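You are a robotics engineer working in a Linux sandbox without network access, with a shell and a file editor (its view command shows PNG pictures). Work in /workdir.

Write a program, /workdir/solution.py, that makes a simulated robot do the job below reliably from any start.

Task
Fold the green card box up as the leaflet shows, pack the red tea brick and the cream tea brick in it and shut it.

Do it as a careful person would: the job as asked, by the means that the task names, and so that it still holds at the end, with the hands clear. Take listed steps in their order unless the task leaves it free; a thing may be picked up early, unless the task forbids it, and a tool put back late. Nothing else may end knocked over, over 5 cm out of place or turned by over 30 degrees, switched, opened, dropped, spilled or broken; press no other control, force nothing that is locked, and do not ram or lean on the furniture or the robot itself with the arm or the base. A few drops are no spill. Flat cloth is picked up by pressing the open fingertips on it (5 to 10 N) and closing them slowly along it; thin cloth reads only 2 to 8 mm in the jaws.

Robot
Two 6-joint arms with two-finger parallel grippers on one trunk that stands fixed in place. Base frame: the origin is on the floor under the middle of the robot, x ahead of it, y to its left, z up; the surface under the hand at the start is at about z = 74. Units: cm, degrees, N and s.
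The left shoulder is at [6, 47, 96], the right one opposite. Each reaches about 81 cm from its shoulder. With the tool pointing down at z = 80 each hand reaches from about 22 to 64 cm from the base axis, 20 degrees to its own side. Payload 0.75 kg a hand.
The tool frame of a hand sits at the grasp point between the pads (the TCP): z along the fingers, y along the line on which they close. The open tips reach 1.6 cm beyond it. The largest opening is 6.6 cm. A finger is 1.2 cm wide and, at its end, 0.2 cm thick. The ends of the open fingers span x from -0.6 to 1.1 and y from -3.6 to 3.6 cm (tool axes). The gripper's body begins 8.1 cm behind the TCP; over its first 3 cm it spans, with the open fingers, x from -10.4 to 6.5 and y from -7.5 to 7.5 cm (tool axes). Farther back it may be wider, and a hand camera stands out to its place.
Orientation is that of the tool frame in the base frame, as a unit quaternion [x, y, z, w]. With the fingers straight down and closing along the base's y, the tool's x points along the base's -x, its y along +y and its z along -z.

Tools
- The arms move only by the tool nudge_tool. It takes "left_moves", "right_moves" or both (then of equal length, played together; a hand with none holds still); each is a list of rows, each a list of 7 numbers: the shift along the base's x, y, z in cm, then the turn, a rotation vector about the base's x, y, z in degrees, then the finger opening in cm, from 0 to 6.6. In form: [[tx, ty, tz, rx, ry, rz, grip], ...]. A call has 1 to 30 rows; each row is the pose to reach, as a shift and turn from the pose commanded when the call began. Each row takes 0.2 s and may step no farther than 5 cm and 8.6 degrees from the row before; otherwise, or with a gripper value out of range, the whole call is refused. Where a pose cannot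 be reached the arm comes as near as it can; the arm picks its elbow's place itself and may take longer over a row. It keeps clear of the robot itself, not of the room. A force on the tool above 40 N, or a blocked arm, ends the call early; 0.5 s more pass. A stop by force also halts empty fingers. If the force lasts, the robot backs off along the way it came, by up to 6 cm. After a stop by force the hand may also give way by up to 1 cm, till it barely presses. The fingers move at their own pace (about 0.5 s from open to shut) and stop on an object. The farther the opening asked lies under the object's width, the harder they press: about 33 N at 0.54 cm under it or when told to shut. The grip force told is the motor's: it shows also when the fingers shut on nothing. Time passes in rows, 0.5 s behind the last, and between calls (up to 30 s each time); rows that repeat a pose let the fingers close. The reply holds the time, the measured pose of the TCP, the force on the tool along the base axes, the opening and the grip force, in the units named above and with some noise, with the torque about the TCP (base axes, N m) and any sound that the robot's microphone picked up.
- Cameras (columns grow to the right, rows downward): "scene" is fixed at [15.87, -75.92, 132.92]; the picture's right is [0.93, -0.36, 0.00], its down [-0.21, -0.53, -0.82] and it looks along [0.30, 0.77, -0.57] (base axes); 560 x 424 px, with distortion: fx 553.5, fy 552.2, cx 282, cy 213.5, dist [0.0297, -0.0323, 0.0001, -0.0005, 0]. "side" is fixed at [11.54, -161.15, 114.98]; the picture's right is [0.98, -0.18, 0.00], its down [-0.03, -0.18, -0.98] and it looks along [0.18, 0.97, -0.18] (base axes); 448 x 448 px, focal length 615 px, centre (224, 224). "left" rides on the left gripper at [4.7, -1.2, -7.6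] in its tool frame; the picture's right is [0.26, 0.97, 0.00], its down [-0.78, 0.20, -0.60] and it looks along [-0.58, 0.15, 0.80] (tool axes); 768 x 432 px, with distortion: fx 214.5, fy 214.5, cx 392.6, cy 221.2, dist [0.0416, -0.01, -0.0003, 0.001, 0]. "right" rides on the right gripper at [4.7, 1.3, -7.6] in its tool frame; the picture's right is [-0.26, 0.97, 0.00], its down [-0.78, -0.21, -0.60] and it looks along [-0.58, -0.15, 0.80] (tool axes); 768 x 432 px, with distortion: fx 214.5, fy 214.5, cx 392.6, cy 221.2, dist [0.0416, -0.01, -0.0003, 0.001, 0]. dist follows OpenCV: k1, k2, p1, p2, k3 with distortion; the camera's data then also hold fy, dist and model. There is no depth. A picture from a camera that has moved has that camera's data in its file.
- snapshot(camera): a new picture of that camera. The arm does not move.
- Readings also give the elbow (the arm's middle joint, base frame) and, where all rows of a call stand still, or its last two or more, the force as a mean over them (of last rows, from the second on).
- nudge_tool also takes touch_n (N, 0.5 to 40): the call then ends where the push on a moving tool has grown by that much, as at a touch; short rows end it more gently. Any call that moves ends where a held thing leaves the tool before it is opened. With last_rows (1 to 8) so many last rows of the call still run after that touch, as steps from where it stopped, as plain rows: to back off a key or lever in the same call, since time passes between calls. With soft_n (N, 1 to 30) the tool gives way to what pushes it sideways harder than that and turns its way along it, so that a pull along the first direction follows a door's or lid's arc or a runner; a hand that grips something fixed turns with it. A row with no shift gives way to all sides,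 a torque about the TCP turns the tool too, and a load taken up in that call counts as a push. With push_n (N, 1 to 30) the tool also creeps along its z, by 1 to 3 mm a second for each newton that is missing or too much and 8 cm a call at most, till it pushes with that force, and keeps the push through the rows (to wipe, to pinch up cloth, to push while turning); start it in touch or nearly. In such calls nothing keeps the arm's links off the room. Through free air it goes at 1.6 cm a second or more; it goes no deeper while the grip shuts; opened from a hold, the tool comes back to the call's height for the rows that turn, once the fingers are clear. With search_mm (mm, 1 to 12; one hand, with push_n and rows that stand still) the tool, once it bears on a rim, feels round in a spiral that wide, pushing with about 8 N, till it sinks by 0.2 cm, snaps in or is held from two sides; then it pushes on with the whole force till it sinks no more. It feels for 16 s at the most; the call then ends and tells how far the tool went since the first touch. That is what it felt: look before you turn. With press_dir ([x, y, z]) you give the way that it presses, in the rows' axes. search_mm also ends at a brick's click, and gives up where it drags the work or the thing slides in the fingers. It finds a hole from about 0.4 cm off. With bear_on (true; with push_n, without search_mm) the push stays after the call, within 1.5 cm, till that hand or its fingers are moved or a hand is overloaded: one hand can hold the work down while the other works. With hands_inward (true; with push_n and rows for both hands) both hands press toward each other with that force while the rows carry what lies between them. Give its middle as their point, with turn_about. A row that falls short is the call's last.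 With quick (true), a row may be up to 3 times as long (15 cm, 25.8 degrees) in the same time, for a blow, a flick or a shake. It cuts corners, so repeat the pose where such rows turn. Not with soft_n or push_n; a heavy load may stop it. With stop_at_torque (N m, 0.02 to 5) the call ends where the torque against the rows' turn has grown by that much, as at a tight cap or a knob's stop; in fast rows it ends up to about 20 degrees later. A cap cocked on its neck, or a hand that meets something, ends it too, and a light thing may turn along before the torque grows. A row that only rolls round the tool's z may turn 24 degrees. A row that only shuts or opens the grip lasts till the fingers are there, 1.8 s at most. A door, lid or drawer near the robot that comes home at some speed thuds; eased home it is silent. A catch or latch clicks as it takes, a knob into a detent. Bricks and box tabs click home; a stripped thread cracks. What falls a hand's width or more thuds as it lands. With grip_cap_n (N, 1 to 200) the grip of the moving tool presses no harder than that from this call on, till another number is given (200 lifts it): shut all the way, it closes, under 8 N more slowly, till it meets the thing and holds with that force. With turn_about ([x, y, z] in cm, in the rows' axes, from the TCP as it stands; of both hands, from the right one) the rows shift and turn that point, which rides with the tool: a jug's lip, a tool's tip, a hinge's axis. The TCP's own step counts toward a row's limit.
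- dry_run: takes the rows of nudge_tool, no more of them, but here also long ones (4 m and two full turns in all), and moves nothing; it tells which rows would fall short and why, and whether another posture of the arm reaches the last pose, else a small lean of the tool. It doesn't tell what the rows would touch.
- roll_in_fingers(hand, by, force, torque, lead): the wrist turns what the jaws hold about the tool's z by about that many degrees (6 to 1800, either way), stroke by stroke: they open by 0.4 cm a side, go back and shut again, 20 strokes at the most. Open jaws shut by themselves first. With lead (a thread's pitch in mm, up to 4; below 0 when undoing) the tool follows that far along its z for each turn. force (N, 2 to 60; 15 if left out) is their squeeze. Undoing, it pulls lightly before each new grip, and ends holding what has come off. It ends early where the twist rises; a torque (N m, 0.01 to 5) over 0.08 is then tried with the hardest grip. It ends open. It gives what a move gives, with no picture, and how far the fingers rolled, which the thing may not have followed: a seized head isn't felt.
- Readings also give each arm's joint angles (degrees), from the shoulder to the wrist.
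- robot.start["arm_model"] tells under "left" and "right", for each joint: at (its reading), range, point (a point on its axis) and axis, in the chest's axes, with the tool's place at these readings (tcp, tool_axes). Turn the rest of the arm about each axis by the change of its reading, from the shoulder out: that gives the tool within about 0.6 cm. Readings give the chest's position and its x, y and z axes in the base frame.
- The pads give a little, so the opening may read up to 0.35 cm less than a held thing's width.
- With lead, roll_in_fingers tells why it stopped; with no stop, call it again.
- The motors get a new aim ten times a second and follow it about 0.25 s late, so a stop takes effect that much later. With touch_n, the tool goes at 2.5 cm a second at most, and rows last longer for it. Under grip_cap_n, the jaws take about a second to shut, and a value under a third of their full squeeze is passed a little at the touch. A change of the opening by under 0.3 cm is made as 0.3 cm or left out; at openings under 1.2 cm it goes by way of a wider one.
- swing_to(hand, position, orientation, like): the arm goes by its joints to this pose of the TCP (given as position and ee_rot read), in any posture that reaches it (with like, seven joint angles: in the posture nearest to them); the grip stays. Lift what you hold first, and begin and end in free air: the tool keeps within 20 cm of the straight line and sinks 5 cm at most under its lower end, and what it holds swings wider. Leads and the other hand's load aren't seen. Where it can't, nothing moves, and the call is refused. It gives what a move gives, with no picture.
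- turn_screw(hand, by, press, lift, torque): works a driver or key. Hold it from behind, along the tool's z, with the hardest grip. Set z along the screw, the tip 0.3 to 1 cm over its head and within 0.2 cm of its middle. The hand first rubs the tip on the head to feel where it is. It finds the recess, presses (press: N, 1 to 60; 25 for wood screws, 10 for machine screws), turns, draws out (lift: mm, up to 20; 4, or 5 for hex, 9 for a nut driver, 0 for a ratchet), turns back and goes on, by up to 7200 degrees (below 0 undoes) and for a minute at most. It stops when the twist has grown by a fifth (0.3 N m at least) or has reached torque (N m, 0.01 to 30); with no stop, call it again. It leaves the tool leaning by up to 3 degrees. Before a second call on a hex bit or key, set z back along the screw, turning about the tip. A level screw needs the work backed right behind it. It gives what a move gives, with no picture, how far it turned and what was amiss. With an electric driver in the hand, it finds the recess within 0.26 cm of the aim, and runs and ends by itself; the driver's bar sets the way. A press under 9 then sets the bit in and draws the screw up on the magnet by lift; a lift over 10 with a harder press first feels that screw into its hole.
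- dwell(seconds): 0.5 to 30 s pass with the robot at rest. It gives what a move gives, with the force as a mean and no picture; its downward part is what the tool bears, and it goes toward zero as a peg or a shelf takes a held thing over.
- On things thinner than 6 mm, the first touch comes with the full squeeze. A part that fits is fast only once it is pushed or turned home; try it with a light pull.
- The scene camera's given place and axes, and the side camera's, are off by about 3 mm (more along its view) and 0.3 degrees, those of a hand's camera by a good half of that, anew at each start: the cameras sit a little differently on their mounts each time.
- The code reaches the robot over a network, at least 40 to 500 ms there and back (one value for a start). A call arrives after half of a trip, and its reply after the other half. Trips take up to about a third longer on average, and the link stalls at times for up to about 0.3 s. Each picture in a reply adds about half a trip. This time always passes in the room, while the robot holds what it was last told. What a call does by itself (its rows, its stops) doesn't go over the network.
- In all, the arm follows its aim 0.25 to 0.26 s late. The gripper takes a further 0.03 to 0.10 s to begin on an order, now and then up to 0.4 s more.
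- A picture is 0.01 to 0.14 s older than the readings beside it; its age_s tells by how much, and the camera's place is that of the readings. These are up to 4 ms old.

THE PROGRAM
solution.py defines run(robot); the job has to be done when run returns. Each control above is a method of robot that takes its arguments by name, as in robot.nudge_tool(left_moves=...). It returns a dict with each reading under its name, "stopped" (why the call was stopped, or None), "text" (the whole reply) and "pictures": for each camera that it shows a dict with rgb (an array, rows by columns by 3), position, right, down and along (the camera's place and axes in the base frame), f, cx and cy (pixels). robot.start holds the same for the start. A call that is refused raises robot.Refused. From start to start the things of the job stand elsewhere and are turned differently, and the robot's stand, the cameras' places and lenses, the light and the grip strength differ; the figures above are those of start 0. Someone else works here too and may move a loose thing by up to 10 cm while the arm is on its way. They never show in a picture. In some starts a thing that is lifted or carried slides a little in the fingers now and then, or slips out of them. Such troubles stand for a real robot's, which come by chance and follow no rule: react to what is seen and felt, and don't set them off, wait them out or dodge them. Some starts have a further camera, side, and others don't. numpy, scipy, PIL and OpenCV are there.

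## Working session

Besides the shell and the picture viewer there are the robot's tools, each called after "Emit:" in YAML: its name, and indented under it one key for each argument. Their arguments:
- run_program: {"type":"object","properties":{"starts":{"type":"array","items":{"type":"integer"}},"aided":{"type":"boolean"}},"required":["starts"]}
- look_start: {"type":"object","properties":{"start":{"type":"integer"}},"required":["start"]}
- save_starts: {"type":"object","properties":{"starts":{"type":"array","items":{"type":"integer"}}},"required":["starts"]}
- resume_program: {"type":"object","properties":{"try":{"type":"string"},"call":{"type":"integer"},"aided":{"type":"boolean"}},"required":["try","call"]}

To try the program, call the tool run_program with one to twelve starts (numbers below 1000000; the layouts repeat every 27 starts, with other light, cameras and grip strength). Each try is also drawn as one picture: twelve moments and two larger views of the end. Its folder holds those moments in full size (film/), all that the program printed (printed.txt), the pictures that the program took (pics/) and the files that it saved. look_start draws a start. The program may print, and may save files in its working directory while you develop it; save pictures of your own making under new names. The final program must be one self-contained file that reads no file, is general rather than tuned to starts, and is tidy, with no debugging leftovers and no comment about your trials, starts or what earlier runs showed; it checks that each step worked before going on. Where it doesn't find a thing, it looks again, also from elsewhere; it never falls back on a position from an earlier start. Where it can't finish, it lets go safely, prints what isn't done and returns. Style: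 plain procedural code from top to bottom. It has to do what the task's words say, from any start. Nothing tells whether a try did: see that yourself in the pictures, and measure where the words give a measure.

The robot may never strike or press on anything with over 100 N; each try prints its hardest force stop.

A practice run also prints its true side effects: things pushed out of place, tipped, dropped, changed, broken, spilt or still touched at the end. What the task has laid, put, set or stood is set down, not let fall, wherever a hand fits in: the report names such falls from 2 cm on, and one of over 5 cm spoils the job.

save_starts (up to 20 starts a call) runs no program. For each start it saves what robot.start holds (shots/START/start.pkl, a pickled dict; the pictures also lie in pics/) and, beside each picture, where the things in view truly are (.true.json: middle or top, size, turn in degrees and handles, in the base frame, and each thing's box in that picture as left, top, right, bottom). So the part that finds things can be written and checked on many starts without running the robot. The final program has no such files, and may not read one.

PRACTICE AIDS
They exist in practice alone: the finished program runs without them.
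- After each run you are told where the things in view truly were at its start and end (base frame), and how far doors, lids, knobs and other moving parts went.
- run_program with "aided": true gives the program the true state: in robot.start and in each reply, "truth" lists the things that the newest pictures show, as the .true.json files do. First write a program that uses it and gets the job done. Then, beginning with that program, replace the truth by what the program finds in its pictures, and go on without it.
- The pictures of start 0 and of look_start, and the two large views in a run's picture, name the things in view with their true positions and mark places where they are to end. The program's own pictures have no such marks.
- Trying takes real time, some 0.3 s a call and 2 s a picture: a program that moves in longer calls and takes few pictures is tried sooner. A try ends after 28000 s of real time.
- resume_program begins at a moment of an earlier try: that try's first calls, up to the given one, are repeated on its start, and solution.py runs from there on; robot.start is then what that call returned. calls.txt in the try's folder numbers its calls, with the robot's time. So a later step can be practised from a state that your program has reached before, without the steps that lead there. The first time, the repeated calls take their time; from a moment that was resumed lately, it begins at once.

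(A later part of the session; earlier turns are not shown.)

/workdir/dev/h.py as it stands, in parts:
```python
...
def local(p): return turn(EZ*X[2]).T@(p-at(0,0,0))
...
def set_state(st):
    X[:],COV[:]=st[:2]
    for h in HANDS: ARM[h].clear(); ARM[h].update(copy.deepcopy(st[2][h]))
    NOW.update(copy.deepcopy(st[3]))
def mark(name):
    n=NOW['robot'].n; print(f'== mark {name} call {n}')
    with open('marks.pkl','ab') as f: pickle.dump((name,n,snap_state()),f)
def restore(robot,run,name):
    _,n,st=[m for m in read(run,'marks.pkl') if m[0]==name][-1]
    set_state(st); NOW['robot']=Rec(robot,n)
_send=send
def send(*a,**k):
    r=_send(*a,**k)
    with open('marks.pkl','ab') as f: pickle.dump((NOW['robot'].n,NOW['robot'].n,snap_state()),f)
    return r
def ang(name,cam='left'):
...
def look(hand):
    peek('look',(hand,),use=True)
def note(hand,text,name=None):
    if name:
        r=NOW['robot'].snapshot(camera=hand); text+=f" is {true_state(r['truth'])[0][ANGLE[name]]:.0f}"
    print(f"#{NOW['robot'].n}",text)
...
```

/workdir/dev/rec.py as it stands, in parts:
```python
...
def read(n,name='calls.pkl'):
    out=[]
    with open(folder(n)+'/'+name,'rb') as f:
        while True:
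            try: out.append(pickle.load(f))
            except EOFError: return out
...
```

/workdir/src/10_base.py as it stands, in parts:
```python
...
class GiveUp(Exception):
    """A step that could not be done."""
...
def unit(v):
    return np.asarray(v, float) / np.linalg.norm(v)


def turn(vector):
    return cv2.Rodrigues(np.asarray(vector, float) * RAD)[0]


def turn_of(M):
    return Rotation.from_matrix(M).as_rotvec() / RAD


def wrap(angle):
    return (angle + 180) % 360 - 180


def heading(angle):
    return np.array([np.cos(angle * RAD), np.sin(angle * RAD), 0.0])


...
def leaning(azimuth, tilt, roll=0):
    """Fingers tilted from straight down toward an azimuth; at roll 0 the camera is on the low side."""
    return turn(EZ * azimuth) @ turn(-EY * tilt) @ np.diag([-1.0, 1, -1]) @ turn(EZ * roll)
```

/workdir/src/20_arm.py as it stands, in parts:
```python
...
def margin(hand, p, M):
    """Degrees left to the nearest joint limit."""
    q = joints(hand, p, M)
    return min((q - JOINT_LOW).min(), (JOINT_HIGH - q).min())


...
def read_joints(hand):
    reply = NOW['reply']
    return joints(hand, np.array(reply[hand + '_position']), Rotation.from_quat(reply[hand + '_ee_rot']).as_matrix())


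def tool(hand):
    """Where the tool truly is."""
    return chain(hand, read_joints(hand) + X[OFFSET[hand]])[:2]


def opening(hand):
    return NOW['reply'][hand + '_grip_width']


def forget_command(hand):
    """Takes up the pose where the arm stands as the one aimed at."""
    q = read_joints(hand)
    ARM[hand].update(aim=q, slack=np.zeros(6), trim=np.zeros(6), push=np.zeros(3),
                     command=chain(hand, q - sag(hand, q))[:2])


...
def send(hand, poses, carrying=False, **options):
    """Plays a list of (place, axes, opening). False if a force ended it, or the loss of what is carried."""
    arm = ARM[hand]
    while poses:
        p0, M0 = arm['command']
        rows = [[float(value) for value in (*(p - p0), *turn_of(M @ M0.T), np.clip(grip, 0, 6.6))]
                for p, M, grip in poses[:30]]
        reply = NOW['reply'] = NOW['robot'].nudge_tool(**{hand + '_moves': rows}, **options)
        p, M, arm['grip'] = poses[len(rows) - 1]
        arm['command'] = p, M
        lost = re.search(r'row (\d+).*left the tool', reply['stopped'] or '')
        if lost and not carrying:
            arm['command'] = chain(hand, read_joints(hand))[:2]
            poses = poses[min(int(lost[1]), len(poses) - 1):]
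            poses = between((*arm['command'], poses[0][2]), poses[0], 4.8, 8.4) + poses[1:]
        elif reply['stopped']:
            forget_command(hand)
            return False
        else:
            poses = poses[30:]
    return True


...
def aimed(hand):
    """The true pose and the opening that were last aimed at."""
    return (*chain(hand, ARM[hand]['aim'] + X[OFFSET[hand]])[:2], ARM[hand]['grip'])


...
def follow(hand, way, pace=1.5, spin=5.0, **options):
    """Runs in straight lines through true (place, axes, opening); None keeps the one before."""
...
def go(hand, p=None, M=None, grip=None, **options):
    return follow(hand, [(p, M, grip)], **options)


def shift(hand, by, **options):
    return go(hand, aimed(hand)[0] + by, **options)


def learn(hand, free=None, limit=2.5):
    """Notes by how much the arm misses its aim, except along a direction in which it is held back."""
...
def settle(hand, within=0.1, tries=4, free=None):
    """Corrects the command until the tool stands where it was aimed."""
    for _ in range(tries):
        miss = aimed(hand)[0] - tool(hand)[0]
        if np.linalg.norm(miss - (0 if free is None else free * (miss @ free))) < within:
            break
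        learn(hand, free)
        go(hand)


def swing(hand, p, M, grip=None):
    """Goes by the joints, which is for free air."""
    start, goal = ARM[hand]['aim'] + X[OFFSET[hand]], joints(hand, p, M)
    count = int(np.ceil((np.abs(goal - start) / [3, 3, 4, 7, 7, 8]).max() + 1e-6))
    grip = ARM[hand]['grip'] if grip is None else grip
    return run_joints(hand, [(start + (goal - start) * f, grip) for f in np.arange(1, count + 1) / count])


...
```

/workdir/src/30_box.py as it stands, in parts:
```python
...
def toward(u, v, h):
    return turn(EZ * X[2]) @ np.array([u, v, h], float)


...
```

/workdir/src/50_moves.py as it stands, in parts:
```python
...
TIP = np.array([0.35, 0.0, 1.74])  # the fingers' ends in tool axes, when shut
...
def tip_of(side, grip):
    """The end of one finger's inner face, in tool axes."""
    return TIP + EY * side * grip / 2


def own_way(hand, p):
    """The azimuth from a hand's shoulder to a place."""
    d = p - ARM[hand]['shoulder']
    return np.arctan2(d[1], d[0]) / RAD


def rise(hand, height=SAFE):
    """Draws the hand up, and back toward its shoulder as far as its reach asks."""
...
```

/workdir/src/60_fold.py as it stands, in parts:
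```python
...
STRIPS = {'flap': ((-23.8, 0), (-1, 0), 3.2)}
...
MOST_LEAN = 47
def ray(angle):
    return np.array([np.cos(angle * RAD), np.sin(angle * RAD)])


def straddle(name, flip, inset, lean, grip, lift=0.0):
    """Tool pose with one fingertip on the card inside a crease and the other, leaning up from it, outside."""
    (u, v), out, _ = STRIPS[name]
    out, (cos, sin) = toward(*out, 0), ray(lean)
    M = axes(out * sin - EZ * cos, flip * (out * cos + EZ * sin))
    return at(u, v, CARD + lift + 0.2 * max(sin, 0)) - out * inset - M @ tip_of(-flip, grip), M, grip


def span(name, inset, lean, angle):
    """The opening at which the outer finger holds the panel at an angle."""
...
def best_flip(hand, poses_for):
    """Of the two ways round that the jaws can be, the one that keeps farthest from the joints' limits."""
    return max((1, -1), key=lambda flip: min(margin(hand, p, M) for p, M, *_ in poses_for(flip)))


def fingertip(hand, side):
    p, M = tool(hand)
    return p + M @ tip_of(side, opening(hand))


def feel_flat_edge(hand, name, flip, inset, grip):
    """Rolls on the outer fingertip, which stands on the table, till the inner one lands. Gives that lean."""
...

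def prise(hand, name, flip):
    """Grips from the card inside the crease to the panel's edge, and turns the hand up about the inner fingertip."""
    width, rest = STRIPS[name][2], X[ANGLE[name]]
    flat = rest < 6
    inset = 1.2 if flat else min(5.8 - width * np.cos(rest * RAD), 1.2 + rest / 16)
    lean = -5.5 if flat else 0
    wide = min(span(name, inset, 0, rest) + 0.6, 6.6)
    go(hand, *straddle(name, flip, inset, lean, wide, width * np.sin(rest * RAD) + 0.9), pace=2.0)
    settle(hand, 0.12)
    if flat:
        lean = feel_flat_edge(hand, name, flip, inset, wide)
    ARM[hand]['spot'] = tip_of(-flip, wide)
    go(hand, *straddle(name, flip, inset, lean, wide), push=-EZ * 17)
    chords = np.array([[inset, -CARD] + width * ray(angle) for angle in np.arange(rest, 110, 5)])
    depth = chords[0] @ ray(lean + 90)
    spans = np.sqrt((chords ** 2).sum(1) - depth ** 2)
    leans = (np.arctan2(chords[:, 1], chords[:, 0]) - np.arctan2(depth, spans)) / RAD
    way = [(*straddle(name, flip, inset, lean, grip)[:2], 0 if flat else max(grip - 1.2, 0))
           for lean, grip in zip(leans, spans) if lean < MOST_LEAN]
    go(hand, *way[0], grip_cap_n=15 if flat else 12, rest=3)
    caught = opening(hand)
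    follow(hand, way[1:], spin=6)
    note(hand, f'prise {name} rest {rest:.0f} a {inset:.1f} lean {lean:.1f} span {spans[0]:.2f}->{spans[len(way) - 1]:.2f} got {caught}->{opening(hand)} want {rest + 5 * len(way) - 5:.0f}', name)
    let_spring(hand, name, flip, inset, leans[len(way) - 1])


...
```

Emit:
resume_program:
  try: "runs/019_start20"
  call: 17
  aided: true

```text
start 20: the program ran to its end; ended at 777 s after 475 calls; force stops 0; side effects: none; picture: runs/029_start20/film.png
truly, at the start (base frame, cm): green card box middle [40.9, 8.6, 74.1], turned 14.0 degrees; tea brick middle [40.4, -22.4, 74.8], turned -54.0 degrees; green card box inside top [40.9, 8.8, 74.3], turned 14.0 degrees; tea brick middle [54.5, -25.3, 74.8], turned -113.0 degrees; green card box inner wall middle [44.2, -4.7, 74.1], turned to 0.0 degrees (shut 90.0, open 0.0); green card box left side middle [31.5, 6.4, 74.1], turned to 0.0 degrees (shut 90.0, open 0.0); green card box left front ear middle [33.7, -2.5, 74.1], turned to -0.0 degrees (shut 90.0, open 0.0); green card box wall top middle [43.6, -2.4, 74.1], turned to -0.0 degrees (shut 90.0, open 0.0); green card box left back ear middle [29.4, 15.0, 74.1], turned to 0.0 degrees (shut 90.0, open 0.0); green card box front wall middle [43.1, -0.1, 74.1], turned to -0.0 degrees (shut 90.0, open 0.0); green card box back wall middle [38.8, 17.4, 74.1], turned to -0.0 degrees (shut 90.0, open 0.0); green card box left lid wing middle [28.3, 23.8, 74.1], turned to 0.0 degrees (shut 90.0, open 0.0); green card box right front ear middle [52.5, 2.1, 74.1], turned to -0.0 degrees (shut 90.0, open 0.0); green card box lid middle [36.8, 25.6, 74.1], turned to 0.0 degrees (shut 90.0, open 0.0); green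 card box right side middle [50.4, 10.9, 74.1], turned to 0.0 degrees (shut 90.0, open 0.0); green card box right back ear middle [48.3, 19.6, 74.1], turned to 0.0 degrees (shut 90.0, open 0.0)
truly, at the end (base frame, cm): green card box middle [53.9, 5.4, 74.2], turned 15.0 degrees; tea brick middle [40.4, -22.4, 74.8], turned -54.0 degrees; green card box inside top [53.8, 5.6, 74.3], turned 15.0 degrees; tea brick middle [54.5, -25.3, 74.8], turned -113.0 degrees; green card box lid flap middle [47.1, 29.9, 74.2], turned to 0.3 degrees (shut 90.0, open 0.0); green card box lid middle [49.2, 22.2, 74.1], turned to 0.0 degrees (shut 90.0, open 0.0); green card box right lid wing middle [57.6, 24.8, 74.2], turned to 0.2 degrees (shut 90.0, open 0.0); green card box left lid wing middle [40.8, 20.1, 74.2], turned to 0.4 degrees (shut 90.0, open 0.0); green card box back wall middle [51.5, 14.0, 74.1], turned to -0.0 degrees (shut 90.0, open 0.0); green card box left back ear middle [43.2, 11.7, 76.0], turned to -0.0 degrees (shut 90.0, open 0.0); green card box right back ear middle [60.8, 16.5, 74.2], turned to 0.1 degrees (shut 90.0, open 0.0); green card box left side middle [45.6, 3.1, 76.0], turned to 62.6 degrees (shut 90.0, open 0.0); green card box right side middle [63.2, 8.0, 74.2], turned to 0.0 degrees (shut 90.0, open 0.0); green card box left front ear middle [48.0, -5.7, 76.0], turned to 0.1 degrees (shut 90.0, open 0.0); green card box front wall middle [56.2, -3.3, 74.2], turned to 0.0 degrees (shut 90.0, open 0.0); green card box right front ear middle [65.6, -0.9, 74.2], turned to 0.5 degrees (shut 90.0, open 0.0)
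truly, parts that move: green card box inner wall turns from 90 (shut) to 0 (open) degrees: 0 at the start, 0 to 1 on the way, 0.7 at the end; green card box left side turns from 90 (shut) to 0 (open) degrees: 0 at the start, 0 to 114.3 on the way, 62.6 at the end; green card box left front ear turns from 90 (shut) to 0 (open) degrees: -0 at the start, -0 to 0.2 on the way, 0.1 at the end; green card box wall top turns from 90 (shut) to 0 (open) degrees: -0 at the start, -0 to 1.1 on the way, 0.6 at the end; green card box left back ear turns from 90 (shut) to 0 (open) degrees: 0 at the start, -0.1 to 0 on the way, -0 at the end; green card box front wall turns from 90 (shut) to 0 (open) degrees: -0 at the start, -0.1 to 0.9 on the way, 0 at the end; green card box back wall turns from 90 (shut) to 0 (open) degrees: -0 at the start, -0.9 to 1.4 on the way, -0 at the end; green card box left lid wing turns from 90 (shut) to 0 (open) degrees: 0 at the start, 0 to 0.4 on the way, 0.4 at the end
63 
#176 prise side+ rest 0 a 1.2 lean -14.0 span 5.25->4.25 got 0.0->0.0 want 75 is 0
the side+ is not folded
== mark side+ call 179
#182 look TRUE (53.86,5.40,-74.7) s-=63 
#194 prise wing- rest 0 a 1.2 lean -4.3 span 4.56->3.80 got 2.46->0.0 want 65 is 0
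#198 look TRUE (53.86,5.40,-74.7) s-=63 
#210 prise wing- rest 0 a 1.2 lean -4.4 span 4.56->3.80 got 2.81->0.0 want 65 is 0
#214 look TRUE (53.86,5.40,-74.7) s-=63 
#226 prise wing- rest 0 a 1.2 lean -4.7 span 4.55->3.80 got 2.46->0.0 want 65 is 0
#230 look TRUE (53.86,5.40,-74.7) s-=63 
#244 prise wing- rest 0 a 1.2 lean -2.4 span 4.56->3.89 got 2.89->0.0 want 60 is 0
#248 look TRUE (53.86,5.40,-74.7) s-=63 
#262 prise wing- rest 0 a 1.2 lean -2.8 span 4.56->3.89 got 2.38->0.0 want 60 is 0
#266 look TRUE (53.86,5.40,-74.7) s-=63 
#278 prise wing- rest 0 a 1.2 lean -4.5 span 4.56->3.80 got 2.73->0.0 want 65 is 0
the wing- is not folded
== mark wing- call 281
#284 look TRUE (53.86,5.40,-74.7) s-=63 
#300 prise wing+ rest 0 a 1.2 lean -0.8 span 4.55->3.89 got 2.46->0.0 want 60 is 0
#304 look TRUE (53.86,5.40,-74.7) s-=63 
#316 prise wing+ rest 0 a 1.2 lean -7.9 span 4.54->3.69 got 0.0->0.0 want 70 is 0
#320 look TRUE (53.86,5.40,-74.7) s-=63 
#331 prise wing+ rest 0 a 1.2 lean -11.9 span 4.51->3.55 got 2.11->0.0 want 75 is 0
#335 look TRUE (53.86,5.40,-74.7) s-=63 
#346 prise wing+ rest 0 a 1.2 lean -7.3 span 4.55->3.70 got 2.07->0.0 want 70 is 0
#350 look TRUE (53.86,5.40,-74.7) s-=63 
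#361 prise wing+ rest 0 a 1.2 lean -11.2 span 4.51->3.56 got 0.08->0.08 want 75 is 0
#365 look TRUE (53.86,5.40,-74.7) s-=63 
#378 prise wing+ rest 0 a 1.2 lean -3.5 span 4.56->3.80 got 2.81->0.0 want 65 is 0
the wing+ is not folded
== mark wing+ call 381
#385 look TRUE (53.86,5.40,-74.7) s-=63 
#397 prise flap rest 0 a 1.2 lean -4.5 span 4.41->3.66 got 2.65->0.0 want 65 is 0
#401 look TRUE (53.86,5.40,-74.7) s-=63 
#414 prise flap rest 0 a 1.2 lean -3.3 span 4.41->3.66 got 2.65->0.0 want 65 is 0
#418 look TRUE (53.86,5.40,-74.7) s-=63 
#431 prise flap rest 0 a 1.2 lean -3.7 span 4.41->3.66 got 2.69->0.0 want 65 is 0
#435 look TRUE (53.86,5.40,-74.7) s-=63 
#453 prise flap rest 0 a 1.2 lean 2.9 span 4.38->3.80 got 2.61->0.0 want 55 is 0
#457 look TRUE (53.86,5.40,-74.7) s-=63 
#470 prise flap rest 0 a 1.2 lean -3.4 span 4.41->3.66 got 2.65->0.0 want 65 is 0
#474 look TRUE (53.86,5.40,-74.7) s-=63 
#488 prise flap rest 0 a 1.2 lean -2.1 span 4.41->3.75 got 2.69->0.0 want 60 is 0
the flap is not folded
== mark flap call 491
```

```bash
cd /workdir; head -26 runs/029_start20/printed.txt | cut -c1-150; python dev/show.py 29 left -f 20 -l 75 -s 1.3 -r 200,90,560,300 -c 3
```

```text
#19 look TRUE (40.94,8.62,-76.3)  
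#30 prise side- rest 0 a 1.2 lean -2.3 span 5.36->4.67 got 5.19->0.04 want 60 is 8
#34 look TRUE (40.14,7.96,-76.6) s-=8 tilt (60, 86.3)
#39 prise side- rest 8 a 1.7 lean 0.0 span 5.80->4.81 got 4.6->3.39 want 68 is 5
#43 look TRUE (42.28,7.96,-75.2) s-=6 
#49 prise side- rest 6 a 1.6 lean 0.0 span 5.72->4.80 got 5.38->3.74 want 66 is 52
#53 look TRUE (43.62,8.22,-74.1) s-=28 
#58 prise side- rest 28 a 2.1 lean 0.0 span 5.80->3.81 got 5.26->2.38 want 98 is 113
#62 look TRUE (44.46,7.74,-74.4) s-=57 
#66 bend side- rest 57 a 3.8 lean 47 span 5.83->2.08 got 4.21 want 145 is 106
#71 look TRUE (46.10,7.48,-74.1) s-=60 
#79 bend side- rest 60 a 3.9 lean 47 span 5.82->2.18 got 2.07 want 145 is 114
the side- is not folded
== mark side- call 83
#86 look TRUE (49.14,7.86,-74.4) s-=63 
#100 prise side+ rest 0 a 1.2 lean -2.3 span 5.36->4.66 got 3.08->0.0 want 60 is 0
#104 look TRUE (52.64,6.16,-73.7) s-=63 
#115 prise side+ rest 0 a 1.2 lean -5.0 span 5.35->4.66 got 0.0->0.0 want 60 is 0
#119 look TRUE (54.58,5.66,-74.3) s-=63 
#130 prise side+ rest 0 a 1.2 lean -5.4 span 5.35->4.56 got 0.0->0.0 want 65 is 0
#134 look TRUE (54.64,5.22,-74.6) s-=63 
#145 prise side+ rest 0 a 1.2 lean -8.2 span 5.33->4.54 got 0.0->0.0 want 65 is 0
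#149 look TRUE (54.20,5.32,-74.9) s-=63 
#161 prise side+ rest 0 a 1.2 lean -5.4 span 5.35->4.56 got 0.0->0.0 want 65 is 0
#165 look TRUE (53.90,5.40,-74.9) s-=63 
#176 prise side+ rest 0 a 1.2 lean -14.0 span 5.25->4.25 got 0.0->0.0 want 75 is 0
[30, 34, 39, 43, 49, 53, 58, 62, 66, 71]
```

View /workdir/v.png

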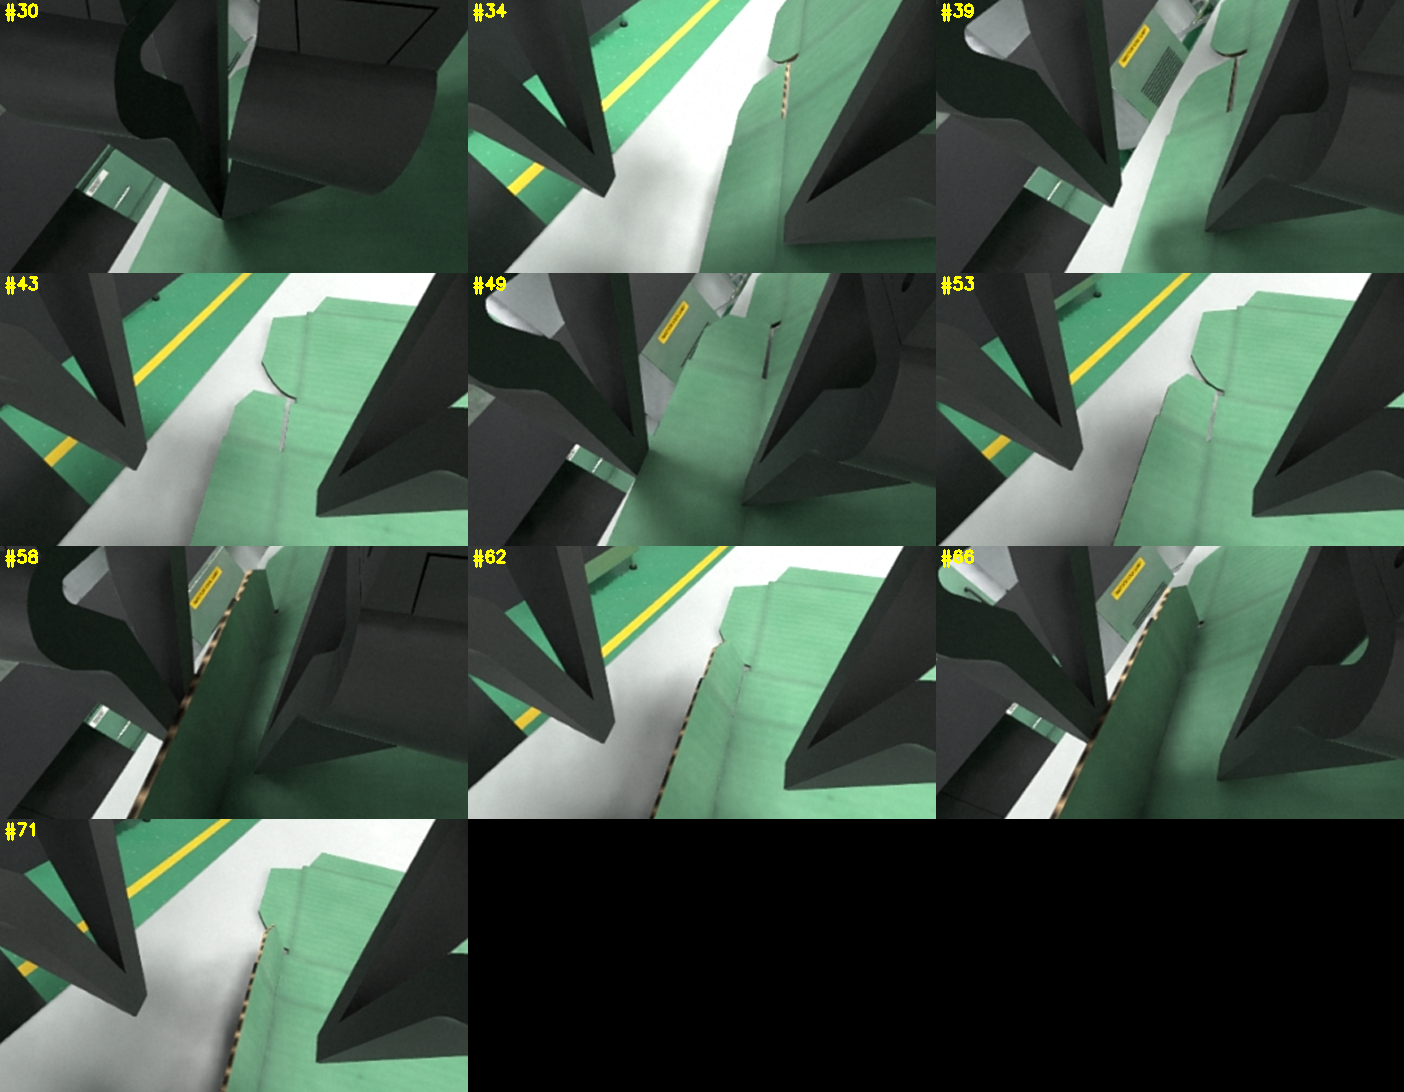

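```bash
cd /workdir; cat > dev/trace.py <<'EOF'
import sys; sys.path.insert(0,'/workdir/dev')
from h import *
# trace.py RUN first last [hand]
run,a,b=sys.argv[1],int(sys.argv[2]),int(sys.argv[3]); h=(sys.argv[4:] or ['left'])[0]
for name,n,st in read(run,'marks.pkl'):
    if name==n and a<=n<=b:
        set_state(st); p,M=tool(h); g=opening(h); A=aimed(h); B=turn(EZ*X[2]).T; r=NOW['reply']
        f=lambda v:'('+','.join(f'{x:.2f}' for x in v)+')'
        print(n,'-',f(local(p+M@tip_of(-1,g))),'+',f(local(p+M@tip_of(1,g))),'g',g,'f',r[h+'_finger_force'],'miss',f(B@(p-A[0])),'rot',(B@turn_of(M@A[1].T)).round(1),'F',(B@r[h+'_ft_force']).round(0),'ask',(B@ARM[h]['push']).round(0))
EOF
python dev/trace.py 29 20 33; echo; python dev/trace.py 29 183 193; echo;  python dev/trace.py 29 386 396; echo; python dev/trace.py 29 63 79
```

```text
20 - (-0.17,-6.42,0.91) + (-0.14,-12.32,0.36) g 5.93 f 0.0 miss (-0.16,0.06,-0.24) rot [-0.2 -0.   0.3] F [2. 1. 1.] ask [0. 0. 0.]
21 - (-0.02,-6.45,1.17) + (-0.02,-12.35,0.61) g 5.93 f 0.1 miss (-0.01,0.02,0.01) rot [-0.1  0.4  0. ] F [-1. -0. -3.] ask [0. 0. 0.]
22 - (-0.17,-6.45,0.55) + (-0.19,-12.36,-0.03) g 5.93 f 0.1 miss (-0.16,0.02,-0.03) rot [ 0.   0.5 -0.1] F [-0.  1. 11.] ask [ 0.  0. -6.]
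23 - (-0.18,-6.45,0.45) + (-0.18,-12.36,-0.02) g 5.93 f 0.1 miss (-0.16,0.02,-0.02) rot [0.  0.7 0. ] F [-5.  0.  7.] ask [ 0.  0. -6.]
24 - (-0.17,-6.45,0.34) + (-0.16,-12.37,-0.04) g 5.93 f 0.1 miss (-0.15,0.02,-0.03) rot [0.1 0.4 0.1] F [-5. -1.  7.] ask [ 0.  0. -6.]
25 - (-0.14,-6.44,0.25) + (-0.18,-12.40,-0.03) g 5.97 f 0.6 miss (-0.13,0.01,-0.02) rot [ 0.2  0.8 -0.4] F [-5. -1.  8.] ask [ 0.  0. -6.]
26 - (-0.12,-6.45,0.26) + (-0.16,-12.37,0.05) g 5.93 f 0.0 miss (-0.12,0.01,0.08) rot [ 0.4  0.5 -0.4] F [-6. -3. 13.] ask [ 0.  0. -6.]
27 - (-0.15,-6.43,0.28) + (-0.17,-12.36,0.04) g 5.93 f 0.0 miss (-0.14,0.04,0.01) rot [ 0.   0.6 -0.2] F [-0. -0. 20.] ask [  0.   0. -17.]
28 - (-0.15,-6.48,0.26) + (-0.17,-11.66,0.04) g 5.19 f 12.3 miss (-0.14,0.05,-0.01) rot [ 0.1  0.7 -0.2] F [-3. -1. 20.] ask [  0.   0. -17.]
29 - (-0.77,-7.92,0.51) + (-0.77,-7.95,0.53) g 0.04 f 0.0 miss (-0.72,0.12,-1.55) rot [ 0.5  1.8 -0.3] F [-3. -1.  2.] ask [  0.   0. -17.]
31 - (0.19,-6.51,0.45) + (0.13,-11.02,5.08) g 6.47 f 0.0 miss (0.17,-0.03,-0.02) rot [ 0.3 -0.2 -0.5] F [8. 5. 6.] ask [ 0.  0. -7.]
32 - (0.16,-6.53,1.06) + (0.11,-11.09,5.76) g 6.55 f 0.1 miss (0.15,-0.08,0.12) rot [ 0.3 -0.1 -0.6] F [ 5.  4. -3.] ask [0. 0. 0.]
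33 - (0.09,-4.74,6.29) + (0.05,-11.29,6.30) g 6.55 f 0.1 miss (0.07,-0.06,0.02) rot [-0.1  0.1 -0.3] F [ 6.  2. -2.] ask [0. 0. 0.]

183 - (-14.92,4.48,10.30) + (-14.85,-0.23,7.23) g 5.62 f 0.0 miss (3.41,9.92,7.52) rot [27.6 -3.6 -0.4] F [0. 1. 2.] ask [0. 0. 0.]
184 - (-18.05,1.80,7.27) + (-18.35,-2.76,4.74) g 5.23 f 0.1 miss (0.20,7.43,4.86) rot [23.5  1.  -3.1] F [ 4.  2. -2.] ask [0. 0. 0.]
185 - (-18.09,1.79,7.28) + (-18.37,-2.79,4.76) g 5.23 f 0.0 miss (0.17,7.42,4.88) rot [23.3  0.9 -3. ] F [ 4.  2. -2.] ask [0. 0. 0.]
186 - (-18.10,1.78,7.28) + (-18.38,-2.79,4.76) g 5.23 f 0.1 miss (0.16,7.42,4.88) rot [23.3  0.9 -3. ] F [ 3.  2. -2.] ask [0. 0. 0.]
187 - (-18.12,1.78,7.29) + (-18.41,-2.80,4.77) g 5.23 f 0.0 miss (0.14,7.41,4.89) rot [23.3  0.9 -3. ] F [ 5.  2. -3.] ask [0. 0. 0.]
188 - (-18.42,1.85,7.13) + (-18.67,-2.67,4.53) g 5.23 f 0.1 miss (-0.15,7.49,5.35) rot [23.9  0.9 -2.7] F [2. 3. 0.] ask [ 0.  0. -6.]
189 - (-18.30,1.64,6.95) + (-18.59,-2.94,4.44) g 5.23 f 0.1 miss (-0.05,7.26,5.27) rot [23.7  0.8 -3.2] F [-2. -2.  0.] ask [ 0.  0. -6.]
190 - (-18.21,1.67,6.91) + (-18.51,-2.95,4.48) g 5.23 f 0.0 miss (0.03,7.27,5.33) rot [23.6  0.5 -3.2] F [-3. -2.  1.] ask [ 0.  0. -6.]
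191 - (-18.93,1.38,6.38) + (-19.19,-3.27,4.00) g 5.23 f 0.1 miss (-0.63,6.98,4.94) rot [22.9  1.5 -2.5] F [1. 0. 2.] ask [  0.   0. -17.]
192 - (-18.91,0.16,5.43) + (-19.05,-2.04,4.32) g 2.46 f 0.0 miss (-0.55,6.69,4.61) rot [22.5  1.7 -3. ] F [-3. -3.  1.] ask [  0.   0. -17.]
193 - (-17.09,1.33,6.82) + (-17.09,1.33,6.82) g 0.0 f 25.9 miss (1.16,8.05,5.42) rot [23.3 -3.2  3.8] F [-5. -6.  0.] ask [  0.   0. -17.]

386 - (-26.64,0.03,10.63) + (-21.69,-0.44,11.40) g 5.03 f 0.1 miss (0.80,-0.37,10.01) rot [ 6.1 -3.5 -4.6] F [ 1. -0.  2.] ask [0. 0. 0.]
387 - (-27.26,0.37,7.55) + (-22.28,0.24,8.24) g 5.03 f 0.1 miss (0.25,0.20,6.92) rot [ 3.4 -2.5 -1.1] F [-3. -4.  1.] ask [0. 0. 0.]
388 - (-26.65,1.09,8.04) + (-21.68,0.99,8.81) g 5.03 f 0.1 miss (0.83,0.92,7.44) rot [ 4.2 -3.4 -0.5] F [-2. -3.  2.] ask [0. 0. 0.]
389 - (-26.94,0.78,7.72) + (-21.97,0.72,8.49) g 5.03 f 0.0 miss (0.55,0.64,7.12) rot [ 3.6 -3.3 -0.2] F [2. 1. 1.] ask [0. 0. 0.]
390 - (-26.62,1.28,8.05) + (-21.66,1.19,8.85) g 5.03 f 0.0 miss (0.85,1.11,7.46) rot [ 4.4 -3.6 -0.4] F [-3. -3. -0.] ask [0. 0. 0.]
391 - (-26.86,0.82,7.01) + (-21.89,0.68,7.80) g 5.03 f 0.1 miss (0.63,0.64,7.10) rot [ 4.  -3.  -1.1] F [ 0. -0.  1.] ask [ 0.  0. -6.]
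392 - (-27.17,0.67,6.74) + (-22.19,0.55,7.43) g 5.03 f 0.0 miss (0.33,0.51,6.83) rot [ 3.4 -2.8 -1.1] F [-3. -3. -0.] ask [ 0.  0. -6.]
393 - (-27.15,0.65,6.80) + (-22.16,0.52,7.40) g 5.03 f 0.1 miss (0.35,0.49,6.89) rot [ 3.3 -2.9 -1.1] F [-2. -3.  1.] ask [ 0.  0. -6.]
394 - (-27.51,0.15,6.13) + (-22.51,0.03,6.72) g 5.03 f 0.0 miss (0.02,0.02,6.33) rot [ 2.5 -2.2 -1.2] F [2. 0. 2.] ask [  0.   0. -17.]
395 - (-26.20,-0.04,6.02) + (-23.57,-0.10,6.31) g 2.65 f 0.0 miss (-0.15,-0.13,6.04) rot [ 2.3 -1.8 -1.2] F [-3. -3.  0.] ask [  0.   0. -17.]
396 - (-23.32,0.12,6.97) + (-23.32,0.12,6.97) g 0.0 f 14.4 miss (0.46,0.02,5.35) rot [ 1.1 -4.3 -4. ] F [-6. -4.  1.] ask [  0.   0. -17.]

63 - (-0.05,-3.82,5.05) + (-0.00,-10.41,5.07) g 6.59 f 0.1 miss (-0.03,0.03,0.04) rot [-0.2 -0.   0.4] F [-6. -3.  1.] ask [0. 0. 0.]
64 - (-0.58,-4.01,0.30) + (-0.53,-10.56,0.35) g 6.55 f 0.0 miss (-0.53,-0.12,0.06) rot [-0.4  0.9  0.5] F [-4. -2. 20.] ask [  0.   0. -13.]
65 - (-0.33,-4.19,0.43) + (-0.28,-7.42,3.14) g 4.21 f 0.2 miss (0.21,-0.97,0.69) rot [7.  0.6 0.4] F [-4. -3. 18.] ask [  0.   0. -19.]
67 - (-0.24,-4.63,0.45) + (-0.18,-8.06,3.22) g 4.41 f 0.0 miss (-0.18,-1.07,-0.01) rot [ 6.8  1.4 -0.1] F [5. 4. 4.] ask [  0.   0. -12.]
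68 - (-0.11,-4.31,0.47) + (-0.01,-9.74,4.19) g 6.59 f 0.1 miss (-0.04,-0.84,-0.12) rot [7.  0.9 0.4] F [ 6.  6. -2.] ask [ 0.  0. -7.]
69 - (0.23,-4.37,2.12) + (0.23,-9.80,5.85) g 6.59 f 0.1 miss (0.24,-0.89,1.03) rot [ 7.   0.1 -0.1] F [-1.  1. -1.] ask [0. 0. 0.]
70 - (0.64,-5.67,7.97) + (0.62,-12.22,7.20) g 6.59 f 0.0 miss (0.62,-1.20,1.30) rot [ 6.7 -0.5 -0.2] F [ 7.  2. -2.] ask [0. 0. 0.]
72 - (0.73,-4.48,6.84) + (0.69,-11.02,6.04) g 6.59 f 0.0 miss (0.69,-0.97,1.40) rot [ 7.  -0.6 -0.3] F [-7. -3. -0.] ask [0. 0. 0.]
73 - (-0.24,-3.13,5.43) + (-0.15,-9.71,5.02) g 6.59 f 0.0 miss (-0.18,0.46,0.20) rot [3.5 0.5 0.8] F [-5. -3.  2.] ask [0. 0. 0.]
74 - (-0.22,-3.12,5.43) + (-0.13,-9.70,5.02) g 6.59 f 0.2 miss (-0.16,0.46,0.20) rot [3.6 0.5 0.8] F [-5. -3.  1.] ask [0. 0. 0.]
75 - (-0.20,-3.12,5.44) + (-0.11,-9.70,5.03) g 6.59 f 0.1 miss (-0.14,0.46,0.21) rot [3.6 0.5 0.8] F [-5. -4.  1.] ask [0. 0. 0.]
76 - (-0.18,-3.11,5.44) + (-0.09,-9.69,5.03) g 6.59 f 0.0 miss (-0.12,0.47,0.21) rot [3.6 0.5 0.8] F [-5. -2.  0.] ask [0. 0. 0.]
77 - (-1.02,-3.58,0.34) + (-0.96,-10.16,0.01) g 6.59 f 0.1 miss (-0.93,0.02,-0.08) rot [2.9 1.9 0.6] F [-6. -3. 18.] ask [  0.   0. -13.]
78 - (-2.57,-5.33,0.47) + (-2.62,-6.84,1.89) g 2.07 f 0.1 miss (-0.96,-0.35,-0.18) rot [ 3.6 -1.6 -0.1] F [ 2. -2. 13.] ask [  0.   0. -19.]
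```

```bash
cd /workdir; python - <<'EOF'
import sys; sys.path.insert(0,'dev')
from rec import *
C=read(29)
for n in (65,):
    print(n,C[n][2]['text']); print([k for k in C[n][2]])
import re,collections
seen=collections.Counter()
for n,c in enumerate(C):
    if c[0]=='nudge_tool':
        t=c[2]['text']
        for line in t.split('\n'):
            if not re.match(r'(left|right)_|time_s|chest',line):
                k=re.sub(r'[-\d.]+','#',line)
                if not seen[k]: print(n,line[:400])
                seen[k]+=1
for k,v in seen.most_common(12): print(v,k[:110])
EOF
```

```text
65 time_s: 124.8
left_position: [39.91, 7.59, 77.3]
left_ee_rot: [0.751, -0.557, -0.217, 0.281]
left_ft_force: [-3.9, 3.0, 17.6]
left_wrist_torque: [-0.01, -0.25, 0.06]
left_grip_width: 4.21
left_finger_force: 0.2
left_joint angles: [37.5, 69.1, 0.0, 38.1, 32.5, 99.0, 141.9]
left_elbow: [29.9, 28.59, 101.11]
left hand out of reach, approached as far as the arm can: row 12 (row 12: joint 2 at its end (1 is at the shoulder); short by 0.6 cm and 6.0 degrees)
right_position: [30.0, -30.98, 98.23]
right_ee_rot: [-0.313, 0.949, -0.022, -0.006]
right_ft_force: [0.7, 0.1, -0.6]
right_wrist_torque: [0.04, 0.01, -0.02]
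right_grip_width: 6.59
right_finger_force: 0.1
right_joint angles: [35.3, -10.2, 0.0, 116.4, -2.4, 75.2, -0.6]
right_elbow: [6.5, -46.72, 126.6]
left joints allow a turn about the tool's z of: [310.0, -30.0]
chest position: [-0.04, -0.02, 96.0]
chest axes: [[1.0, 0.0, 0.0003], [0.0, 1.0, 0.0], [-0.0003, 0.0, 1.0]]
['stopped', 'text', 'time_s', 'left_position', 'left_ee_rot', 'left_ft_force', 'left_wrist_torque', 'left_grip_width', 'left_finger_force', 'left_joint angles', 'left_elbow', 'left hand out of reach, approached as far as the arm can', 'right_position', 'right_ee_rot', 'right_ft_force', 'right_wrist_torque', 'right_grip_width', 'right_finger_force', 'right_joint angles', 'right_elbow', "left joints allow a turn about the tool's z of", 'chest position', 'chest axes', 'truth', 'pictures']
18 left joints allow a turn about the tool's z of: [330.0, -10.0]
65 left hand out of reach, approached as far as the arm can: row 12 (row 12: joint 2 at its end (1 is at the shoulder); short by 0.6 cm and 6.0 degrees)
321 left hand out of reach, approached as far as the arm can: row 1 (row 1: the arm is stretched; short by 0.9 cm and 1.0 degrees)
415 left joints allow a turn about the tool's z of: [#, #]
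31 left hand out of reach, approached as far as the arm can: row # (row #: joint # at its end (# is at the should
3 left hand out of reach, approached as far as the arm can: row # (row #: the arm is stretched; short by # cm an
```

```bash
cd /workdir; python - <<'EOF'
s=open('src/20_arm.py').read()
s=s.replace("""        elif reply['stopped']:
""","""        elif reply['stopped'] or 'out of reach' in reply['text']:
""").replace('''False if a force ended it, or the loss of what is carried."""''','''False if it was ended early."""''')
s=s.replace("""        learn(hand, free)
        go(hand)
""","""        if np.abs(wrap(ARM[hand]['aim'] - read_joints(hand))).max() > 3 and free is None:
            goal = aimed(hand)
            forget_command(hand)
            go(hand, *goal)
        else:
            learn(hand, free)
            go(hand)
""")
open('src/20_arm.py','w').write(s)
s=open('src/60_fold.py').read()
s=s[:s.index('def prise')]+'''def stroke_path(name, inset, lean, rest, goal):
    """Leans and openings that take a panel from its rest toward a goal without the outer finger leaving it."""
    width, path = STRIPS[name][2], []
    depth = (width * ray(rest) + [inset, -CARD]) @ ray(lean + 90)
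    for angle in np.linspace(rest, goal, int((goal - rest) / 5) + 2):
        x, y = width * ray(angle) + [inset, -CARD]
        held = min(depth, max(0.22 * width, depth - 0.035 * (angle - rest)))
        lean = (np.arctan2(y, x) - np.arcsin(held / np.hypot(x, y))) / RAD
        if angle > lean + 85:
            x, y = 0.78 * width * ray(angle) + CARD / 2 * ray(angle - 90) + [inset, -CARD]
            lean = np.arctan2(y, x) / RAD
        if lean > MOST_LEAN and angle < MOST_LEAN + 60:
            break
        lean = min(lean, MOST_LEAN)
        grip = span(name, inset, lean, angle)
        if angle > lean + 85 and np.linalg.norm(grip * ray(lean) - [inset, 0]) < 0.62 * width:
            break
        path.append((lean, grip, angle))
    return path


def stroke(hand, name, flip, goal):
    """The inner fingertip holds the card down while the outer finger takes the panel up and over toward it."""
    (u, v), out, width = STRIPS[name]
    out, rest = toward(*out, 0), X[ANGLE[name]]
    flat = rest < 4
    inset = min(width + 0.6, 5.85 - width * np.cos(rest * RAD), 1.8 if flat else 6)
    lean = -5.5 if flat else -1
    wide = min(span(name, inset, 0, rest) + 0.6, 6.6)
    go(hand, *straddle(name, flip, inset, lean, wide, width * np.sin(rest * RAD) + 0.9), pace=2.0)
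    settle(hand, 0.12)
    if flat:
        lean = feel_flat_edge(hand, name, flip, inset, wide)
    ARM[hand]['spot'] = tip_of(-flip, wide)
    go(hand, *straddle(name, flip, inset, lean, wide), push=-EZ * 14)
    push, reach, caught = -EZ * 15 - out * 3.5, inset, 0
    if rest < 25:
        grip = span(name, inset, lean, rest)
        go(hand, *straddle(name, flip, inset, lean, grip)[:2], grip - 1.0, push=push, grip_cap_n=13, rest=2)
        reach += opening(hand) + 0.2 - grip; caught=opening(hand)
    path = stroke_path(name, reach, lean, rest, 28 if flat else goal)
    ARM[hand]['spot'] = tip_of(-flip, 2.0)
    follow(hand, [(*straddle(name, flip, inset, lean, grip)[:2], max(grip - np.interp(angle - lean, [20, 70], [0.65, 0.25]), 0.3))
                  for lean, grip, angle in path], push=push - EZ * 3 * (rest > 45), spin=6,
           grip_cap_n=13 if rest < 45 else 22, rest=6 if rest > 45 else 1)
    note(hand, f'stroke {name} rest {rest:.0f} a {inset:.1f}/{reach:.1f} lean {lean:.1f}->{path[-1][0]:.0f} span {path[0][1]:.2f}->{path[-1][1]:.2f} got {caught}->{opening(hand)} f {NOW["reply"][hand+"_finger_force"]} want {path[-1][2]:.0f}', name)
    inset, lean = (at(u, v, 0) - fingertip(hand, -flip)) @ out, max(lean for lean, *_ in path)
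    follow(hand, [straddle(name, flip, inset, lean, grip) for grip in np.linspace(opening(hand), 6.6, 5)[1:]],
           push=-EZ * 8, grip_cap_n=200, rest=0)
    follow(hand, [straddle(name, flip, inset, lean, 6.6, 0.5)], push=(0, 0, 0), rest=0)
    follow(hand, [straddle(name, flip, inset, lean, 6.6, 5.5), straddle(name, flip, 3.0, 0, 6.6, 6)], pace=2.0, spin=7)


def fold_strip(hand, name, goal, enough):
    """Bends a panel up to an angle, so that it springs back to no less than enough."""
    flip = best_flip(hand, lambda flip: [straddle(name, flip, 2, lean, 6) for lean in (0, 25, MOST_LEAN)])
    swing(hand, *straddle(name, flip, 3.0, 0, 6.6, 6))
    for attempt in range(6):
        look(hand)
        if X[ANGLE[name]] >= enough:
            return
        stroke(hand, name, flip, goal)
    raise GiveUp(f'the {name} is not folded')
'''
open('src/60_fold.py','w').write(s)
s=open('src/50_moves.py').read()
s+='''

def drag(hand, spot, goal):
    """Presses the fingertips on a spot of the flat card and draws it to a goal."""
    M = leaning(own_way(hand, spot), 0)
    while min(margin(hand, p - M @ TIP, M) for p in (spot, goal)) < 3 and M[2, 2] < -0.7:
        M = turn(np.cross(heading(own_way(hand, spot)), EZ) * 4) @ M
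    ARM[hand]['spot'] = TIP
    swing(hand, spot - M @ TIP + EZ * 5, M, 3.0)
    go(hand, spot - M @ TIP, push=-EZ * 6)
    go(hand, goal - M @ TIP, push=-EZ * 6 + unit(goal - spot) * 2, pace=1.0)
    go(hand, push=(0, 0, 0), rest=0)
    shift(hand, EZ * 6)
'''
open('src/50_moves.py','w').write(s)
s=open('dev/h.py').read()
s=s.replace("""    r=_send(*a,**k)
""","""    r=_send(*a,**k)
    if not r: print(f"#{NOW['robot'].n} !! ended early:",NOW['reply']['stopped'],[v for k,v in NOW['reply'].items() if 'out of reach' in k])
""")
open('dev/h.py','w').write(s)
EOF
cat > solution.py <<'EOF'
import sys; sys.path.insert(0,'/workdir/dev')
from h import *
def run(robot):
    restore(robot,19,'cal'); h='left'
    rise(h); drag(h,at(0,0,CARD),at(0,0,CARD)+[-2,5,0]); look(h)
    for name,goal,enough in (('side-',145,79),('side+',145,79),('wing-',155,84),('wing+',155,84),('flap',175,95)):
        try: fold_strip(h,name,goal,enough)
        except GiveUp as e: print(e); break
        mark(name); rise(h)
EOF
```

```text
(no output)
```

Emit:
resume_program:
  try: "runs/019_start20"
  call: 17
  aided: true

```text
start 20: the program ran to its end; ended at 167 s after 77 calls; force stops 0; side effects: brick box is still touched; picture: runs/030_start20/film.png
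truly, at the start (base frame, cm): green card box middle [40.9, 8.6, 74.1], turned 14.0 degrees; tea brick middle [40.4, -22.4, 74.8], turned -54.0 degrees; green card box inside top [40.9, 8.8, 74.3], turned 14.0 degrees; tea brick middle [54.5, -25.3, 74.8], turned -113.0 degrees; green card box inner wall middle [44.2, -4.7, 74.1], turned to 0.0 degrees (shut 90.0, open 0.0); green card box left side middle [31.5, 6.4, 74.1], turned to 0.0 degrees (shut 90.0, open 0.0); green card box left front ear middle [33.7, -2.5, 74.1], turned to -0.0 degrees (shut 90.0, open 0.0); green card box wall top middle [43.6, -2.4, 74.1], turned to -0.0 degrees (shut 90.0, open 0.0); green card box left back ear middle [29.4, 15.0, 74.1], turned to 0.0 degrees (shut 90.0, open 0.0); green card box front wall middle [43.1, -0.1, 74.1], turned to -0.0 degrees (shut 90.0, open 0.0); green card box back wall middle [38.8, 17.4, 74.1], turned to -0.0 degrees (shut 90.0, open 0.0); green card box left lid wing middle [28.3, 23.8, 74.1], turned to 0.0 degrees (shut 90.0, open 0.0); green card box right front ear middle [52.5, 2.1, 74.1], turned to -0.0 degrees (shut 90.0, open 0.0); green card box lid middle [36.8, 25.6, 74.1], turned to 0.0 degrees (shut 90.0, open 0.0); green card box right side middle [50.4, 10.9, 74.1], turned to 0.0 degrees (shut 90.0, open 0.0); green card box right back ear middle [48.3, 19.6, 74.1], turned to 0.0 degrees (shut 90.0, open 0.0)
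truly, at the end (base frame, cm): green card box middle [36.3, 10.3, 86.9], turned 22.0 degrees; tea brick middle [40.4, -22.4, 74.8], turned -54.0 degrees; green card box inside top [36.1, 10.5, 87.0], turned 22.0 degrees; tea brick middle [54.5, -25.3, 74.8], turned -113.0 degrees; green card box left side middle [31.4, 8.4, 79.1], turned to 37.5 degrees (shut 90.0, open 0.0); green card box left back ear middle [28.6, 16.9, 78.8], turned to 0.0 degrees (shut 90.0, open 0.0); green card box left front ear middle [34.3, -0.2, 79.5], turned to 1.3 degrees (shut 90.0, open 0.0); green card box front wall middle [39.1, 1.8, 87.2], turned to 0.3 degrees (shut 90.0, open 0.0); green card box back wall middle [33.5, 18.8, 86.6], turned to -1.1 degrees (shut 90.0, open 0.0); green card box wall top middle [39.9, -0.4, 87.3], turned to 0.0 degrees (shut 90.0, open 0.0); green card box inner wall middle [40.6, -2.7, 87.4], turned to 0.0 degrees (shut 90.0, open 0.0); green card box right side middle [40.2, 12.0, 95.6], turned to 0.1 degrees (shut 90.0, open 0.0); green card box left lid wing middle [27.3, 25.7, 78.4], turned to 1.5 degrees (shut 90.0, open 0.0); green card box lid middle [31.0, 26.9, 86.2], turned to -0.4 degrees (shut 90.0, open 0.0); green card box right back ear middle [37.4, 20.4, 95.3], turned to 0.2 degrees (shut 90.0, open 0.0); green card box right front ear middle [43.1, 3.3, 95.9], turned to 0.0 degrees (shut 90.0, open 0.0)
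truly, parts that move: green card box inner wall turns from 90 (shut) to 0 (open) degrees: 0 at the start, 0 to 0.1 on the way, 0 at the end; green card box left side turns from 90 (shut) to 0 (open) degrees: 0 at the start, 0 to 93 on the way, 37.5 at the end; green card box left front ear turns from 90 (shut) to 0 (open) degrees: -0 at the start, -0 to 1.3 on the way, 1.3 at the end; green card box wall top turns from 90 (shut) to 0 (open) degrees: -0 at the start, -0 to 0.1 on the way, 0 at the end; green card box left back ear turns from 90 (shut) to 0 (open) degrees: 0 at the start, 0 to 0 on the way, 0 at the end; green card box front wall turns from 90 (shut) to 0 (open) degrees: -0 at the start, -0 to 0.9 on the way, 0.3 at the end; green card box back wall turns from 90 (shut) to 0 (open) degrees: -0 at the start, -1.1 to 1.3 on the way, -1.1 at the end; green card box left lid wing turns from 90 (shut) to 0 (open) degrees: 0 at the start, 0 to 1.5 on the way, 1.5 at the end
#24 look TRUE (39.12,12.74,-76.7)  
#26 look TRUE (39.12,12.74,-76.7)  
#40 stroke side- rest 0 a 1.7/1.7 lean -2.3->18 span 5.89->5.71 got 5.69->5.34 f 8.1 want 28 is 27
#44 look TRUE (39.24,12.80,-77.1) s-=8 
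#54 stroke side- rest 8 a 1.7/1.6 lean -1.0->46 span 5.70->4.69 got 5.5->4.1 f 0.1 want 72 is 28
#58 look TRUE (41.28,13.18,-75.3) s-=28 
#63 stroke side- rest 28 a 2.2/2.2 lean -1.0->46 span 5.73->4.49 got 0->3.86 f 0.1 want 87 is 93
#67 look TRUE (39.38,11.94,-75.6) s-=48 tilt (65, 85.4)
#72 stroke side- rest 48 a 3.1/3.1 lean -1.0->46 span 5.64->4.31 got 0->3.82 f 0.0 want 101 is 62
#76 look TRUE (38.34,11.16,-74.6) s-=48 tilt (64, 86.9)
#82 stroke side- rest 48 a 3.1/3.1 lean -1.0->46 span 5.64->4.31 got 0->4.06 f 0.1 want 101 is 37
#86 look TRUE (37.26,10.64,-72.8) s-=37 tilt (65, 87.0)
#91 stroke side- rest 37 a 2.5/2.5 lean -1.0->46 span 5.69->4.52 got 0->3.86 f 0.0 want 91 is 37
the side- is not folded
```

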